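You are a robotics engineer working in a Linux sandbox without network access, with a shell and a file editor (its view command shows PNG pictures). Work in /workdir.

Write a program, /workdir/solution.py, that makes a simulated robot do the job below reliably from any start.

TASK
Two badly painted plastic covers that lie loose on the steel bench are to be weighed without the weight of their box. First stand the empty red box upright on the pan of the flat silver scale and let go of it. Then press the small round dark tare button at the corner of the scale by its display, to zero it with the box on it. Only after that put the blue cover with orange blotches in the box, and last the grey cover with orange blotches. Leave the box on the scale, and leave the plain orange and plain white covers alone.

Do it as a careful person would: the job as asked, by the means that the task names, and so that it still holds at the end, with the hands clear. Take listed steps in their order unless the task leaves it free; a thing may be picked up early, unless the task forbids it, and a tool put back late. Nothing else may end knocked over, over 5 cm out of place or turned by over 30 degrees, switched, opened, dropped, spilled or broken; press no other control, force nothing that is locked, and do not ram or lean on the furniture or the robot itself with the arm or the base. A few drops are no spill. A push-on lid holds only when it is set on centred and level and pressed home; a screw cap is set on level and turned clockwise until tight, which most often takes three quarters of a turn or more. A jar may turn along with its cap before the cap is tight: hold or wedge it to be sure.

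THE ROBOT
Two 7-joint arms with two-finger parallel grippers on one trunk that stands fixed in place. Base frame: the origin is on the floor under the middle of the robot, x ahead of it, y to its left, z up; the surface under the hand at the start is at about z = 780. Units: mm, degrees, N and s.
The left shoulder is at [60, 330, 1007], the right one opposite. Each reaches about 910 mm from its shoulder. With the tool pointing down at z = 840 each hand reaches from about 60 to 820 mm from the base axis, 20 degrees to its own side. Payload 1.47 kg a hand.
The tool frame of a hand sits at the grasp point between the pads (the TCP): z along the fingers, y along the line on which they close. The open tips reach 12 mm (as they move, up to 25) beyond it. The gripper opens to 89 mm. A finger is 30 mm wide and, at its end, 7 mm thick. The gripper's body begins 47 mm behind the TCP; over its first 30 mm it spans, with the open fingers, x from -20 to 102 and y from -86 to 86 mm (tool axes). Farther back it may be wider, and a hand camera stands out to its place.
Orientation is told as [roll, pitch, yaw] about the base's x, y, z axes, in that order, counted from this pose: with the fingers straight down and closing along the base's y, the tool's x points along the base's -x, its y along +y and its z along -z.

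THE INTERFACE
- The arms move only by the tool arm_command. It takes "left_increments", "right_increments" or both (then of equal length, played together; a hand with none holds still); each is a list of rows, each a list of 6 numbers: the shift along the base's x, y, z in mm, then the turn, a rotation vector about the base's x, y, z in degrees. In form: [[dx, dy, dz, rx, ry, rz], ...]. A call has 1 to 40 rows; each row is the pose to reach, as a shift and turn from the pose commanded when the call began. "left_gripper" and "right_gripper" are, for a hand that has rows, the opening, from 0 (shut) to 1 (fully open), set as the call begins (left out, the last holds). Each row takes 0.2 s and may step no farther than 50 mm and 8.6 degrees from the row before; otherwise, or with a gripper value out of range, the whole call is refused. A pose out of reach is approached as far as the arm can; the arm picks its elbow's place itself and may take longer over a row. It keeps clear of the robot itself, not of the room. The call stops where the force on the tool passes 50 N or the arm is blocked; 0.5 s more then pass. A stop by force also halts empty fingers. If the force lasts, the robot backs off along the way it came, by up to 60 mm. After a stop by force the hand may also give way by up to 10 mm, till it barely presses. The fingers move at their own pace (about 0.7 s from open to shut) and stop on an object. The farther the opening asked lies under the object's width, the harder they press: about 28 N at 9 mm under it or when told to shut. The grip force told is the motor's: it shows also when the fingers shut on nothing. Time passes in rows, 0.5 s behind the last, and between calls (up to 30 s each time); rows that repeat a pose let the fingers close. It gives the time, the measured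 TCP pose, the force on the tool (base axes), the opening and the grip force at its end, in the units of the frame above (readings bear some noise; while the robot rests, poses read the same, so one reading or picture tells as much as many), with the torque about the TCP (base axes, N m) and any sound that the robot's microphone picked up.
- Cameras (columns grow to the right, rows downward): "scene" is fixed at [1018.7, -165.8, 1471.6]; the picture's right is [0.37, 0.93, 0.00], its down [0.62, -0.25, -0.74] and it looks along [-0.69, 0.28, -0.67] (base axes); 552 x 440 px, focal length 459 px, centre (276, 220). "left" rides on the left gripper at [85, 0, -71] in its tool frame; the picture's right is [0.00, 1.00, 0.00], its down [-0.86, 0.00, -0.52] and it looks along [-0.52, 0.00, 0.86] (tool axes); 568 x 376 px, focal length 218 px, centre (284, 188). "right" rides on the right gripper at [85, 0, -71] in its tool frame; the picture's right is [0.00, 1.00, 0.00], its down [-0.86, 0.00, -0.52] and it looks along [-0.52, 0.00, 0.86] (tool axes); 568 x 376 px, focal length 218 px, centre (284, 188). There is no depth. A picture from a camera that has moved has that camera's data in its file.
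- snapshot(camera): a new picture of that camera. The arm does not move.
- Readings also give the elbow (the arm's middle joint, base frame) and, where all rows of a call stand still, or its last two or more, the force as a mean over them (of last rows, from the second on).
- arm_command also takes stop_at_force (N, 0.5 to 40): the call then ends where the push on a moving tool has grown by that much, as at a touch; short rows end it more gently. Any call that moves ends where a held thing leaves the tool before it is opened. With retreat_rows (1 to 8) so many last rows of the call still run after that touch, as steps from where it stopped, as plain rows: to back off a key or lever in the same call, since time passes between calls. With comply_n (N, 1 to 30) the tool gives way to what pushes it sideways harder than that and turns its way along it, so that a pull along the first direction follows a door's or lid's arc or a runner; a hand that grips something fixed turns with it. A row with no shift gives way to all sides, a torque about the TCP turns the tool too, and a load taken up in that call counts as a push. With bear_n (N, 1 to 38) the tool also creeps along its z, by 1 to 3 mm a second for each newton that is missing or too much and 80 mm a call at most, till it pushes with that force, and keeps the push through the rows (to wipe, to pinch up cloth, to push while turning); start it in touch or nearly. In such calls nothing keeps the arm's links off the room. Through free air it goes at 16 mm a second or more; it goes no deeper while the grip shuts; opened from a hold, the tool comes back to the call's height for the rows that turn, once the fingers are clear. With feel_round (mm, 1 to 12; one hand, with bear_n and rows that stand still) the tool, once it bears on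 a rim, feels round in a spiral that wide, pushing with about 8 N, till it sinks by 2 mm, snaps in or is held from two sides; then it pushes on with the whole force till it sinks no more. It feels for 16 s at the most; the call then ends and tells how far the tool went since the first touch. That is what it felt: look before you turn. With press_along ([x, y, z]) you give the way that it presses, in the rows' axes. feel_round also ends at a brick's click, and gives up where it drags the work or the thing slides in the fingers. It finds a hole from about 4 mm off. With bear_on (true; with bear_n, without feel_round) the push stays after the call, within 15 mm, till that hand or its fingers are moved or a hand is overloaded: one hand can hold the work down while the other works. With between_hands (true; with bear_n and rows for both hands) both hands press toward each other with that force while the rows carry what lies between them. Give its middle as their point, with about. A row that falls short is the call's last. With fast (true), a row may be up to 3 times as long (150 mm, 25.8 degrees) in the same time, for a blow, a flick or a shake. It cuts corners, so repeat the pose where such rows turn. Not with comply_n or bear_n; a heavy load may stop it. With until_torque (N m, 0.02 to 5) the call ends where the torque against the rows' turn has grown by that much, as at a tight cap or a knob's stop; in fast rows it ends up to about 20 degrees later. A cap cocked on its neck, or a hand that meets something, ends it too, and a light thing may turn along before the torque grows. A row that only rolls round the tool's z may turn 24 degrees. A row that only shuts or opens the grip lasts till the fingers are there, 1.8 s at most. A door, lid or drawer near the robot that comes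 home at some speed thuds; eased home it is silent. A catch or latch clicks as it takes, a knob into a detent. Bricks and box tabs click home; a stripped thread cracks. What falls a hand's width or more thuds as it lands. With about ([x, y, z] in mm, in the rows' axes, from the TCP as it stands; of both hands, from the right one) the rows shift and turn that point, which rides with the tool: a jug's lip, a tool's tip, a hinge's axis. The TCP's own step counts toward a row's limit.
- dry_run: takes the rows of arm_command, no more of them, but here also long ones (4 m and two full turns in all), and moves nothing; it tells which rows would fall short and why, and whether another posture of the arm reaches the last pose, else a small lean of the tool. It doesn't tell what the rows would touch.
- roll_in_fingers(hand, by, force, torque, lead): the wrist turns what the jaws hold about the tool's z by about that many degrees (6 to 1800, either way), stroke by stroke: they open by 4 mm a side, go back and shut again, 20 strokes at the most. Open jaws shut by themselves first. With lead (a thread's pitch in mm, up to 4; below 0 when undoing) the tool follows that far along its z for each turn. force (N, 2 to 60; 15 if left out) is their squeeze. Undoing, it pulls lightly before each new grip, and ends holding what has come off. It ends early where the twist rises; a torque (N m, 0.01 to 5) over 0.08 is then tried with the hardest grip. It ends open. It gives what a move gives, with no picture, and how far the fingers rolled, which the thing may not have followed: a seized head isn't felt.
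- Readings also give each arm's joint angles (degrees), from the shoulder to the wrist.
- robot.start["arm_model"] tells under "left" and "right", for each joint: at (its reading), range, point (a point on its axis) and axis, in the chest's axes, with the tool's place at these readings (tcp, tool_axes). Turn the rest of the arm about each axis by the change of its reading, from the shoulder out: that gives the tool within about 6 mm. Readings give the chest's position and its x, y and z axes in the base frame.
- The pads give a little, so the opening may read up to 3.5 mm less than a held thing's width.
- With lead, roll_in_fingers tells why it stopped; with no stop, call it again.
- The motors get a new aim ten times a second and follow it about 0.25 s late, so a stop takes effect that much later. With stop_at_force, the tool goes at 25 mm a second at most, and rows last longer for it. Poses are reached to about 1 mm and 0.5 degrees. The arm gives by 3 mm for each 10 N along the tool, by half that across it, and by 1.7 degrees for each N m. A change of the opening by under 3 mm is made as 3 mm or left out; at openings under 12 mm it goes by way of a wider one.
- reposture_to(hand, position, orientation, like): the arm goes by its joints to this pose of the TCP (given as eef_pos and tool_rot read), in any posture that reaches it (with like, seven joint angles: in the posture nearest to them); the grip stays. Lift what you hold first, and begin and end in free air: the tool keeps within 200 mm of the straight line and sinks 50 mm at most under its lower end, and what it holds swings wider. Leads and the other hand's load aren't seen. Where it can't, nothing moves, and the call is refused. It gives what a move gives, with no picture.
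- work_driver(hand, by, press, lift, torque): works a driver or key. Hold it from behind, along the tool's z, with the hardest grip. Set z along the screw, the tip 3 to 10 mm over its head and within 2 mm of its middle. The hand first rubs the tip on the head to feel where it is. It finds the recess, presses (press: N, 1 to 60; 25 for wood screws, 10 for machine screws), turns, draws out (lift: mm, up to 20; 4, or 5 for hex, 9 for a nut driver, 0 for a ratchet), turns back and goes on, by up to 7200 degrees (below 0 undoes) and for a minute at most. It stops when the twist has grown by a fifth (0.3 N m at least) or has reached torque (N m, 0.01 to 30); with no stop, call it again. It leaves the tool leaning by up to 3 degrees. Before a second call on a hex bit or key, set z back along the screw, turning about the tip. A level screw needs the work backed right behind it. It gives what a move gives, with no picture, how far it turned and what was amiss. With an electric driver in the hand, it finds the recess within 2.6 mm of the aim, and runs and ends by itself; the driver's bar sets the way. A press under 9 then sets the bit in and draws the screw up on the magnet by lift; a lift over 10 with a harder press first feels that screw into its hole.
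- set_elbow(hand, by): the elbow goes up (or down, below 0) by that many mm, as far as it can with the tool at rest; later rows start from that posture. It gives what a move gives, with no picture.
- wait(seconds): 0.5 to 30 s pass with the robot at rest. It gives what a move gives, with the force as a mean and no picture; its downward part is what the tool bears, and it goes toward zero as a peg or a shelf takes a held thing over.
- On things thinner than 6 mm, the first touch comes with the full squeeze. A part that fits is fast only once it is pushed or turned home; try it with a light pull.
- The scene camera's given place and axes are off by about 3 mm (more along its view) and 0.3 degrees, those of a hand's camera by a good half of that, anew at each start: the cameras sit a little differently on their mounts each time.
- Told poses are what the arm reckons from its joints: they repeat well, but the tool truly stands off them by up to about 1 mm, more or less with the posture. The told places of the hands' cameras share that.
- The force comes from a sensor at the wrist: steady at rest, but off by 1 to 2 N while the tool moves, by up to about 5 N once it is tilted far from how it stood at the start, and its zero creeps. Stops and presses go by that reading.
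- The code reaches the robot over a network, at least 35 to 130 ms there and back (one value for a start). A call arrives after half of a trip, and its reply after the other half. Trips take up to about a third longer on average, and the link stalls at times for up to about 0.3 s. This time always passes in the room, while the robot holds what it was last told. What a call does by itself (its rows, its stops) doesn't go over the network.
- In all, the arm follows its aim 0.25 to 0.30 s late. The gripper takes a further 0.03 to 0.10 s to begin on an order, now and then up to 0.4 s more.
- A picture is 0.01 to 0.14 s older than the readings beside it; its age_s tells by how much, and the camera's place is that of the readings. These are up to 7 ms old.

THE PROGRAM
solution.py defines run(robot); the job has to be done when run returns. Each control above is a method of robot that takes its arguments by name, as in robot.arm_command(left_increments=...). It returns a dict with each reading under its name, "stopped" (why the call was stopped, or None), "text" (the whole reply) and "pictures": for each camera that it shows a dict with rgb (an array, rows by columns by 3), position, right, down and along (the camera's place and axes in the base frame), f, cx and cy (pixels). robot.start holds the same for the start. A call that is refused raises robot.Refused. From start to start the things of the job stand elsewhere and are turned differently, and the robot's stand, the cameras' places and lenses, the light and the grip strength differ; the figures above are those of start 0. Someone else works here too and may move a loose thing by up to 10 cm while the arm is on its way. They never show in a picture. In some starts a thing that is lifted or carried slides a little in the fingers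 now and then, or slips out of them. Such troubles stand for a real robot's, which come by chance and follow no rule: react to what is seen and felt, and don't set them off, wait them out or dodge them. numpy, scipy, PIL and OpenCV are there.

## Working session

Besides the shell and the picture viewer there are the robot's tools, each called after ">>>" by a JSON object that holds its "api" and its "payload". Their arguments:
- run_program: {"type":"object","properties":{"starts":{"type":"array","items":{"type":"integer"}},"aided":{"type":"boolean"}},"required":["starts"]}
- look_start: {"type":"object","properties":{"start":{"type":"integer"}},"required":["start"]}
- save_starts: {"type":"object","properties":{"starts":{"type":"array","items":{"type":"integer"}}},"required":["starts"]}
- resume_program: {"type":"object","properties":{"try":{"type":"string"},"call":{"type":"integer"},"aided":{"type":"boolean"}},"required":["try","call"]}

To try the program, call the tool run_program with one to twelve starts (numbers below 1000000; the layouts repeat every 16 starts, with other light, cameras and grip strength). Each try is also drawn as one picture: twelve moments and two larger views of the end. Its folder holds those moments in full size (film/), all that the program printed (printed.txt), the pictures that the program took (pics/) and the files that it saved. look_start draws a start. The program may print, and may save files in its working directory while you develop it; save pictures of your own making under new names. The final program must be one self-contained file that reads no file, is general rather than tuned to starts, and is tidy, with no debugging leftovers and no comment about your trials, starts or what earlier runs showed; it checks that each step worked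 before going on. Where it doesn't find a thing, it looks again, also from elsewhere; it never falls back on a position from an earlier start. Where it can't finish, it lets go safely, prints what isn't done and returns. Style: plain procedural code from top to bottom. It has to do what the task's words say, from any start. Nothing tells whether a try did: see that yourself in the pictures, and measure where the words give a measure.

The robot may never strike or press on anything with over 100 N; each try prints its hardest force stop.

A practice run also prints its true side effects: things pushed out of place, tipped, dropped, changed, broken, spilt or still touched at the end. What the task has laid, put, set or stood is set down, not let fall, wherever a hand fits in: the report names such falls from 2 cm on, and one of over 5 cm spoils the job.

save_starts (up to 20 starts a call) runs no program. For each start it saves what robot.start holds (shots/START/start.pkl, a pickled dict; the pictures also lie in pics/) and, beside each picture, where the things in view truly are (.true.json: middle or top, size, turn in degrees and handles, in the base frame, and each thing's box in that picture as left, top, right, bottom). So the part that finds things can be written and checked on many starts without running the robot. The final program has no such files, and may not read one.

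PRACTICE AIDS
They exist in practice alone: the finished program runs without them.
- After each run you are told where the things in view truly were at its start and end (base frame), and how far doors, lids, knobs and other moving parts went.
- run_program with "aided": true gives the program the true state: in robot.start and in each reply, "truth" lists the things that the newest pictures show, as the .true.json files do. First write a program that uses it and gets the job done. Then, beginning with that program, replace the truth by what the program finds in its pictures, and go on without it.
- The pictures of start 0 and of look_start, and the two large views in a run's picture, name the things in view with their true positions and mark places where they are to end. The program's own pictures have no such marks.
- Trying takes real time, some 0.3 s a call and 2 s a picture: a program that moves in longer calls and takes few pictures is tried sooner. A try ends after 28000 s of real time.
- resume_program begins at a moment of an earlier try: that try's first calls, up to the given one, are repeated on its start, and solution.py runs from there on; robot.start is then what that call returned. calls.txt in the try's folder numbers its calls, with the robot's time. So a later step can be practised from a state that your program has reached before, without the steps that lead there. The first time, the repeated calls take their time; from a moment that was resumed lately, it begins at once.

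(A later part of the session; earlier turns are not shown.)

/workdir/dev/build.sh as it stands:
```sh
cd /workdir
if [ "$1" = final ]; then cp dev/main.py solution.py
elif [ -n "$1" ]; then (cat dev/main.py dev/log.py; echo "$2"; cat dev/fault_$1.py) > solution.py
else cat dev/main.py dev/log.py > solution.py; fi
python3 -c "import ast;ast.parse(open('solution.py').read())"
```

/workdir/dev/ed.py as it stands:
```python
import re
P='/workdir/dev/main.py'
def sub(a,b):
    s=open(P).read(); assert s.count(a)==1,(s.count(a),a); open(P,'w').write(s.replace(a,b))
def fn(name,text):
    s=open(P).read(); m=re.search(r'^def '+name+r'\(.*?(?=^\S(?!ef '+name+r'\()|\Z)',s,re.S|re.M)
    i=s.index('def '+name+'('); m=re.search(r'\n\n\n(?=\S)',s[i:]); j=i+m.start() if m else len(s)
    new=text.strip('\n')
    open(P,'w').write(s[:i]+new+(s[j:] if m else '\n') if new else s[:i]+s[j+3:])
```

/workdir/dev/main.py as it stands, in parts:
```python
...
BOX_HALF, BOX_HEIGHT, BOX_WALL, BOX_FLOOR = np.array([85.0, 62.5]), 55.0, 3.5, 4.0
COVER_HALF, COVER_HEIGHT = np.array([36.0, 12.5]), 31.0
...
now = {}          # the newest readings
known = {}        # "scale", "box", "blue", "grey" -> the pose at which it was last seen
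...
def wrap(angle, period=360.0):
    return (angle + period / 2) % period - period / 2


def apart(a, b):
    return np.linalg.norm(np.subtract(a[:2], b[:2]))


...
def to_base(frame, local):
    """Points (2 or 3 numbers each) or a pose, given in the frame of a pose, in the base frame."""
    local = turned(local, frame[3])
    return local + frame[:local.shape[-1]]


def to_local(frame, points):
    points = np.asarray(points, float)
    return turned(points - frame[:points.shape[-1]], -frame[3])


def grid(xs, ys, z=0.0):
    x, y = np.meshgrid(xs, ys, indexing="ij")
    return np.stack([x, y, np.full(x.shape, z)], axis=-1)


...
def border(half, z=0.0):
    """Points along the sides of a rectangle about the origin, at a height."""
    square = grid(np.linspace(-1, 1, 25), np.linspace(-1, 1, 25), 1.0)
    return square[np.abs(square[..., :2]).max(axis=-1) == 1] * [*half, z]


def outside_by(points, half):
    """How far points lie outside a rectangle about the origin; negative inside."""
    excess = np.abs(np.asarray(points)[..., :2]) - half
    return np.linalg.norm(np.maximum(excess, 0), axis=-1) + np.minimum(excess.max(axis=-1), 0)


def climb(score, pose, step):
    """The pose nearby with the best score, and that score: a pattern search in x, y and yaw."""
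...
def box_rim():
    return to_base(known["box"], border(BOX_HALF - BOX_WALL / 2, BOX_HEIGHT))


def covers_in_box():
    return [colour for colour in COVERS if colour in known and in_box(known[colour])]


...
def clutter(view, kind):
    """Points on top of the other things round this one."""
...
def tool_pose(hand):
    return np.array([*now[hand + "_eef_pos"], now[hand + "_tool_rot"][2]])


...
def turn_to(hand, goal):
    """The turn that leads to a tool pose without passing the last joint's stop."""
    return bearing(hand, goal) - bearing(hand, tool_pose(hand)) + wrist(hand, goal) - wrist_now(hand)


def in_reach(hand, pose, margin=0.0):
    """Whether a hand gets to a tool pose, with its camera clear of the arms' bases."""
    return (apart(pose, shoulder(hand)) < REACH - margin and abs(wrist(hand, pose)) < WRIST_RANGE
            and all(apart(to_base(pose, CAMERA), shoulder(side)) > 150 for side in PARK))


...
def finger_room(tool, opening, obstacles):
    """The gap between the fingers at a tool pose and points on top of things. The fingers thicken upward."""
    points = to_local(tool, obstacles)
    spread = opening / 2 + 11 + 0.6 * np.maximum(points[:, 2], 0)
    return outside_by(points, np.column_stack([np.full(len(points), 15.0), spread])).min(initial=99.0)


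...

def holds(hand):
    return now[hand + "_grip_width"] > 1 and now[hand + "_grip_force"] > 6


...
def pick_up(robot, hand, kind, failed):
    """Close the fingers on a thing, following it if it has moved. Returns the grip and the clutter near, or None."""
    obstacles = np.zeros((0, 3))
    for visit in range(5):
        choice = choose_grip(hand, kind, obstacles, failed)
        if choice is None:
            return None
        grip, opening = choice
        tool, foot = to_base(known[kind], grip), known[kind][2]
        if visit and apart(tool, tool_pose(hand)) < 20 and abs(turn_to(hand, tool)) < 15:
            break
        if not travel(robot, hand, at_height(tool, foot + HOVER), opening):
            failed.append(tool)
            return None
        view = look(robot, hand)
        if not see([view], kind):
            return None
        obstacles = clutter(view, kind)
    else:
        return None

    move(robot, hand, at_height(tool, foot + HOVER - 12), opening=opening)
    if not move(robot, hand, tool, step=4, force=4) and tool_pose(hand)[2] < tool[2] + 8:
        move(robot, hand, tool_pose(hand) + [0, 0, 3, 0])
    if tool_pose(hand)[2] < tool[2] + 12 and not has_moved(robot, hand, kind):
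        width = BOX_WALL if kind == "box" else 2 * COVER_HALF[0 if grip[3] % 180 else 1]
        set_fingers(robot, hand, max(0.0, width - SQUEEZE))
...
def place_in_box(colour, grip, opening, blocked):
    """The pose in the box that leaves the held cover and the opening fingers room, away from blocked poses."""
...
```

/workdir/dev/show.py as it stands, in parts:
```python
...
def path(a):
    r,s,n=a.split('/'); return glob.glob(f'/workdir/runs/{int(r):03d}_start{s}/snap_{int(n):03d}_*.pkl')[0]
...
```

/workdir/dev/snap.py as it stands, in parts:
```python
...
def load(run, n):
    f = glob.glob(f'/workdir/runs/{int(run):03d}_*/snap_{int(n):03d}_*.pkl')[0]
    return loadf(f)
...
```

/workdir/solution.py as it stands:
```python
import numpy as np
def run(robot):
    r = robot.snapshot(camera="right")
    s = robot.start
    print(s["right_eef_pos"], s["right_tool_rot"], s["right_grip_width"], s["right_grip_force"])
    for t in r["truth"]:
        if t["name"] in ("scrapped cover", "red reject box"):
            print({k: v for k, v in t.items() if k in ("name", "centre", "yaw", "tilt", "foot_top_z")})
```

```bash
cd /workdir && python3 - <<'E'
import sys; sys.path.insert(0,'dev')
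from ed import *
fn('place_in_box','''def place_in_box(colour, grip, opening, blocked):
    """The pose in the box that leaves the held cover and the opening fingers room, away from blocked poses.

    Room to the walls counts most. The first cover keeps off the middle, to leave room for the second."""
    box, rim = known["box"], box_rim()
    others = [to_base(known[other], border(COVER_HALF + 2, COVER_HEIGHT))
              for other in covers_in_box() if other != colour]

    def room(pose, obstacles):
        return min(finger_room(to_base(pose, grip), opening, obstacles),
                   outside_by(to_local(pose, obstacles), COVER_HALF + [5, 0]).min())

    def merit(pose):
        tool = to_base(pose, grip)
        if not (in_reach("right", tool) and abs(wrap(tool[3] + 80)) <= 90):    # the camera stays over the bench
            return -np.inf
        walls = room(pose, rim)
        aside = min(room(pose, others[0]), 12) if others else outside_by(to_local(pose, box[:2]), COVER_HALF) / 2
        return (3 * min(walls, 7 + 4 * len(blocked)) + walls / 5 + aside - abs(wrap(tool[3] + 30)) / 40
                - sum(max(0.0, 8 - apart(pose, bad) / 3) for bad in blocked))

    places = to_base(box, grid(np.arange(-48, 49, 6), np.arange(-36, 37, 6), BOX_FLOOR).reshape(-1, 3))
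    start = max((np.array([*place, yaw - grip[3]]) for place in places for yaw in range(-170, 11, 15)), key=merit)
    pose, best = climb(merit, start, 3.0)
    return pose if best > -np.inf else None
''')
E
cat > /tmp/pl2.py <<'E'
import sys,pickle,time; sys.path.insert(0,'/workdir/dev')
from main import *
now.update(pickle.load(open('/workdir/shots/0/start.pkl','rb')))
np.set_printoptions(precision=0,suppress=True)
G={'S':(np.array([0,0,30,0.]),37.4),'S8':(np.array([16,0,30,180.]),37.4),'E':(np.array([0,0,24,90.]),84.6),'E6':(np.array([0,6,24,-90.]),84.6)}
def rooms(p,g,o,ob): return round(finger_room(to_base(p,g),o,ob),1), round(outside_by(to_local(p,ob),COVER_HALF+[5,0]).min(),1)
for bx in ([578,-190],[678,-90],[678,-190]):
  for a in ('S','S8','E'):
    known.clear(); known['box']=np.array([*bx,798,90.]); rim=box_rim()
    t=time.time(); p=place_in_box('blue',*G[a],[]); t=time.time()-t
    known['blue']=p
    s=f"{bx} {a:3} {p[:2]-bx} tool {wrap(p[3]+G[a][0][3]):.0f} {rooms(p,*G[a],rim)} {t:.1f}s"
    for b in ('S','E'):
        q=place_in_box('grey',*G[b],[]); ob=to_base(p,border(COVER_HALF+2,COVER_HEIGHT))
        s+=f" | {b} {q[:2]-bx} {wrap(q[3]+G[b][0][3]):.0f} rim{rooms(q,*G[b],rim)} oth{rooms(q,*G[b],ob)}"
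    print(s.replace('np.float64',''))
known.clear(); known['box']=np.array([678,-140,798,90.]); known['blue']=np.array([685,-139,802,-110.]); rim=box_rim(); ob=to_base(known['blue'],border(COVER_HALF+2,COVER_HEIGHT))
for b in ('S','E'):
  bl=[]
  for i in range(4):
    q=place_in_box('grey',*G[b],bl); bl.append(q); print(b,q,wrap(q[3]+G[b][0][3]),str((rooms(q,*G[b],rim),rooms(q,*G[b],ob))).replace('np.float64',''))
E
python3 /tmp/pl2.py
```

```text
[578, -190] S   [12. 33.] tool -33 ((7.0), (7.2)) 0.3s | S [ -5. -25.] -39 rim((15.8), (16.2)) oth((12.0), (27.1)) | E [  0. -15.] -140 rim((5.4), (24.7)) oth((1.2), (8.2))
[578, -190] S8  [-10. -37.] tool -21 ((7.0), (7.8)) 0.3s | S [ 0. 24.] -47 rim((19.7), (21.3)) oth((12.1), (16.7)) | E [12.  0.] -20 rim((11.0), (23.0)) oth((-13.5), (-11.0))
[578, -190] E   [27.  2.] tool -170 ((7.0), (14.4)) 0.3s | S [-14. -31.] -35 rim((9.4), (7.0)) oth((0.6), (0.8)) | E [-15.   0.] -170 rim((12.4), (26.5)) oth((12.3), (14.8))
[678, -90] S   [12. 33.] tool -33 ((7.0), (7.2)) 0.3s | S [ -5. -25.] -39 rim((15.8), (16.2)) oth((12.0), (27.1)) | E [  0. -15.] -140 rim((5.4), (24.7)) oth((1.2), (8.2))
[678, -90] S8  [-10. -37.] tool -21 ((7.0), (7.8)) 0.2s | S [ 0. 24.] -47 rim((19.7), (21.3)) oth((12.1), (16.7)) | E [12.  0.] -20 rim((11.0), (23.0)) oth((-13.5), (-11.0))
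[678, -90] E   [33. -2.] tool -5 ((7.0), (11.9)) 0.3s | S [-15.  34.] -141 rim((7.4), (7.1)) oth((4.7), (8.2)) | E [-18.   0.] -4 rim((13.1), (28.2)) oth((20.2), (22.7))
[678, -190] S   [12. 33.] tool -33 ((7.0), (7.2)) 0.3s | S [ -5. -25.] -39 rim((15.8), (16.2)) oth((12.0), (27.1)) | E [  0. -15.] -140 rim((5.4), (24.7)) oth((1.2), (8.2))
[678, -190] S8  [-10. -37.] tool -21 ((7.0), (7.8)) 0.3s | S [ 0. 24.] -47 rim((19.7), (21.3)) oth((12.1), (16.7)) | E [12.  0.] -20 rim((11.0), (23.0)) oth((-13.5), (-11.0))
[678, -190] E   [27.  2.] tool -170 ((7.0), (14.4)) 0.3s | S [-14. -31.] -35 rim((9.4), (7.0)) oth((0.6), (0.8)) | E [-15.   0.] -170 rim((12.4), (26.5)) oth((12.3), (14.8))
S [ 678. -128.  802.  -20.] -20.0 (((26.4), (18.0)), ((-10.8), (-10.9)))
S [ 678. -155.  802.  -20.] -20.0 (((23.4), (18.0)), ((-9.7), (-10.9)))
S [ 679. -152.  802.  -20.] -20.0 (((26.4), (16.8)), ((-6.5), (-10.9)))
S [ 679. -116.  802.  -46.] -45.875 (((19.2), (21.4)), ((-14.3), (-11.9)))
E [ 662. -134.  802. -110.] -20.0 (((7.0), (19.0)), ((-6.2), (-3.7)))
E [ 688. -140.  802. -110.] -20.0 (((12.4), (24.9)), ((-14.4), (-3.5)))
E [ 678. -140.  802. -242.] -152.0 (((14.9), (30.6)), ((-14.9), (-12.4)))
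E [ 685. -140.  802. -113.] -22.625 (((13.3), (26.7)), ((-14.6), (-4.3)))
```

```bash
cd /workdir && python3 - <<'E'
import sys; sys.path.insert(0,'dev')
from ed import *
fn('place_in_box','''def place_in_box(colour, grip, opening, blocked):
    """The pose in the box that leaves the held cover and the opening fingers room, away from blocked poses.

    Room to the walls counts most. The first cover keeps off the middle, to leave room for the second."""
    box, rim = known["box"], box_rim()
    others = [to_base(known[other], border(COVER_HALF + 2, COVER_HEIGHT))
              for other in covers_in_box() if other != colour]

    def room(pose, obstacles):
        return min(finger_room(to_base(pose, grip), opening, obstacles),
                   outside_by(to_local(pose, obstacles), COVER_HALF + [5, 0]).min())

    def merit(pose):
        tool = to_base(pose, grip)
        if not in_reach("right", tool) or abs(wrap(tool[3] + 80)) > 90:     # keep the camera off the control panel
            return -np.inf
        walls = room(pose, rim)
        inward = room(pose, others[0]) if others else outside_by(to_local(pose, box[:2]), COVER_HALF) / 4
        return (min(walls, inward + 3, 15) + min(walls - 3, 0) - abs(wrap(tool[3] + 30)) / 60
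                - sum(max(0.0, 5 - apart(pose, bad) / 5) for bad in blocked))

    places = to_base(box, grid(np.arange(-48, 49, 6), np.arange(-36, 37, 6), BOX_FLOOR).reshape(-1, 3))
    starts = sorted((np.array([*place, yaw - grip[3]]) for place in places for yaw in range(-170, 11, 10)), key=merit)
    pose, best = max((climb(merit, start, 3.0) for start in starts[-5:]), key=lambda fit: fit[1])
    return pose if best > -np.inf else None
''')
E
python3 /tmp/pl2.py
```

```text
[578, -190] S   [13. 33.] tool -39 ((8.4), (8.8)) 0.4s | S [ -5. -26.] -40 rim((15.0), (16.0)) oth((12.4), (30.0)) | E [ -0. -14.] -141 rim((6.1), (25.4)) oth((3.6), (9.2))
[578, -190] S8  [ -8. -35.] tool -20 ((8.9), (10.2)) 0.4s | S [ 3. 24.] -30 rim((15.2), (16.0)) oth((12.5), (25.7)) | E [ 2. 19.] -138 rim((3.2), (23.0)) oth((0.1), (9.2))
[578, -190] E   [-28.   5.] tool -9 ((7.0), (13.9)) 0.4s | S [ 16. -35.] -140 rim((6.3), (6.1)) oth((3.1), (10.5)) | E [16.  0.] -14 rim((12.3), (23.3)) oth((10.9), (13.4))
[678, -90] S   [13. 33.] tool -39 ((8.4), (8.8)) 0.4s | S [ -5. -26.] -40 rim((15.0), (16.0)) oth((12.4), (30.0)) | E [ -0. -14.] -141 rim((6.1), (25.4)) oth((3.6), (9.2))
[678, -90] S8  [ -8. -35.] tool -20 ((8.9), (10.2)) 0.4s | S [ 3. 24.] -30 rim((15.2), (16.0)) oth((12.5), (25.7)) | E [ 2. 19.] -138 rim((3.2), (23.0)) oth((0.1), (9.2))
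[678, -90] E   [30. -4.] tool -7 ((7.5), (13.4)) 0.4s | S [-13.  37.] -90 rim((5.0), (5.0)) oth((1.9), (16.5)) | E [-18.   0.] -3 rim((13.1), (28.4)) oth((15.8), (18.3))
[678, -190] S   [13. 33.] tool -39 ((8.4), (8.8)) 0.4s | S [ -5. -26.] -40 rim((15.0), (16.0)) oth((12.4), (30.0)) | E [ -0. -14.] -141 rim((6.1), (25.4)) oth((3.6), (9.2))
[678, -190] S8  [ -8. -35.] tool -20 ((8.9), (10.2)) 0.4s | S [ 3. 24.] -30 rim((15.2), (16.0)) oth((12.5), (25.7)) | E [ 2. 19.] -138 rim((3.2), (23.0)) oth((0.1), (9.2))
[678, -190] E   [19. -8.] tool -20 ((5.0), (16.2)) 0.4s | S [-18.  34.] -140 rim((4.4), (4.6)) oth((1.4), (11.2)) | E [-15.   3.] -19 rim((8.9), (20.8)) oth((6.0), (8.5))
S [ 654.  -98.  802. -140.] -140.375 (((0.5), (0.5)), ((-3.2), (6.6)))
S [ 666. -122.  802.  -30.] -29.625 (((15.0), (6.9)), ((-9.1), (-10.9)))
S [ 690. -146.  802.  -20.] -20.0 (((19.8), (5.7)), ((-7.9), (-10.9)))
S [ 693. -175.  802.  -28.] -28.125 (((4.2), (3.6)), ((-10.3), (-10.9)))
E [ 648. -134.  802. -100.] -10.0 (((4.5), (11.7)), ((1.5), (4.0)))
E [ 645. -148.  802.  -98.] -7.75 (((4.1), (10.2)), ((1.0), (3.5)))
E [ 657. -130.  802. -110.] -20.0 (((2.6), (14.7)), ((-0.4), (2.1)))
E [ 646. -149.  802.  -98.] -8.5 (((3.5), (10.2)), ((0.5), (3.0)))
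```

```bash
cd /workdir && python3 - <<'E'
import sys,re; sys.path.insert(0,'dev')
from ed import *
fn('holds','''def holds(robot, hand):
    """Whether the fingers press on something. A grip that has just given way gets time to close again."""
    if now[hand + "_grip_force"] < 10:
        now.update(robot.wait(seconds=1.0))
    return now[hand + "_grip_width"] > 1 and now[hand + "_grip_force"] > 6
''')
s=open('dev/main.py').read().replace('holds(hand)','holds(robot, hand)'); open('dev/main.py','w').write(s)
sub('''        if visit and apart(tool, tool_pose(hand)) < 20 and abs(turn_to(hand, tool)) < 15:
            break
''','''        if visit and apart(tool, tool_pose(hand)) < 20 and abs(turn_to(hand, tool)) < 15:
            break
        if visit:
            failed.append(tool_pose(hand))
''')
sub('''        obstacles = clutter(view, kind)
''','''        obstacles = np.vstack([obstacles, clutter(view, kind)])
''')
E
grep -n "holds(" dev/*.py | grep -v main_v; python3 - <<'E'
import glob,re
g=[]
for f in sorted(glob.glob('/workdir/runs/01[2-8]_*/log.txt')):
    L=open(f).read().split('\n')
    for i,l in enumerate(L):
        if '< pick_up [' in l:
            m=re.search(r' w ([\d.]+) gf ([\d.-]+)',L[i-1]); g.append(float(m[2]))
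print(sorted(g)[:10],len(g))
E
sh dev/build.sh; cat dev/sm.py
```

```text
dev/main.py:589:def holds(robot, hand):
dev/main.py:634:        if holds(robot, hand) and now[hand + "_grip_width"] < width + 12:
dev/main.py:649:    return all(move(robot, hand, to_base(pose, grip), step=18) and holds(robot, hand) for pose in poses)
dev/main.py:666:        if not holds(robot, hand) or move(robot, hand, at_height(tool_pose(hand), floor), step=2.5, force=force):
dev/main.py:668:    return holds(robot, hand)
dev/main.py:689:    if holds(robot, hand):
dev/main.py:952:        if holds(robot, hand):
[15.7, 15.8, 16.1, 16.2, 16.2, 16.2, 16.2, 16.3, 16.3, 16.3] 218
"""summary of unusual events in runs: sm.py run.."""
import sys,glob,re,pickle,numpy as np
for run in sys.argv[1:]:
  for d in sorted(glob.glob(f'/workdir/runs/{int(run):03d}_start*'),key=lambda s:int(s.split('start')[-1])):
    ev=[]; 
    for l in open(d+'/log.txt'):
        m=re.match(r'\[ *([\d.]+)\] *(.*)',l)
        if not m: continue
        t,l=round(float(m[1])),m[2]
        if l.startswith('< pick_up None'): ev.append(f'{t}:pickfail')
        if l.startswith('> put_down'): ev.append(f'{t}:'+l[2:])
        if l.startswith('> set_aside'): ev.append(f'{t}:aside '+' '.join(l.split()[2:4]))
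        if 'NOT SEEN' in l: ev.append(f'{t}:no-'+l.split()[1])
        if l.startswith('< reads_zero False'): ev.append(f'{t}:notzero')
        if l.startswith('< tare False'): ev.append(f'{t}:tarefail')
        e=re.search(r'see (\w+) .* err ([\d.]+) ([-\d.]+)',l)
        if e and (float(e[2])>9 or abs(float(e[3]))>7): ev.append(f'{t}:err-{e[1]} {e[2]}/{e[3]}')
        if '!!' in l:
            x=l.split('!!')[1]; x=re.sub(r"stops so far: \d+, the hardest at \d+ N( \| )?|heard: click( \| )?|stopped in row \d+ \(\w+ hand\): the force on the tool changed by as much.*","",x).strip()
            if x: ev.append(f'{t}:"{x[:130]}"')
    # things that jump while the hand is shut on nothing / is elsewhere
    last={}
    for f in sorted(glob.glob(d+'/snap_*.pkl')):
        s=pickle.load(open(f,'rb')); n=s['now']
        for t in s['truth'] or []:
            if t['name'] in('red reject box','scrapped cover','parts scale') and t.get('tilt',0)>6: ev.append(f"{round(n['time_s'])}:tilt {t['name'][:3]} {t['tilt']}")
    print(d.split('/')[-1],'|',', '.join(dict.fromkeys(ev)))
```

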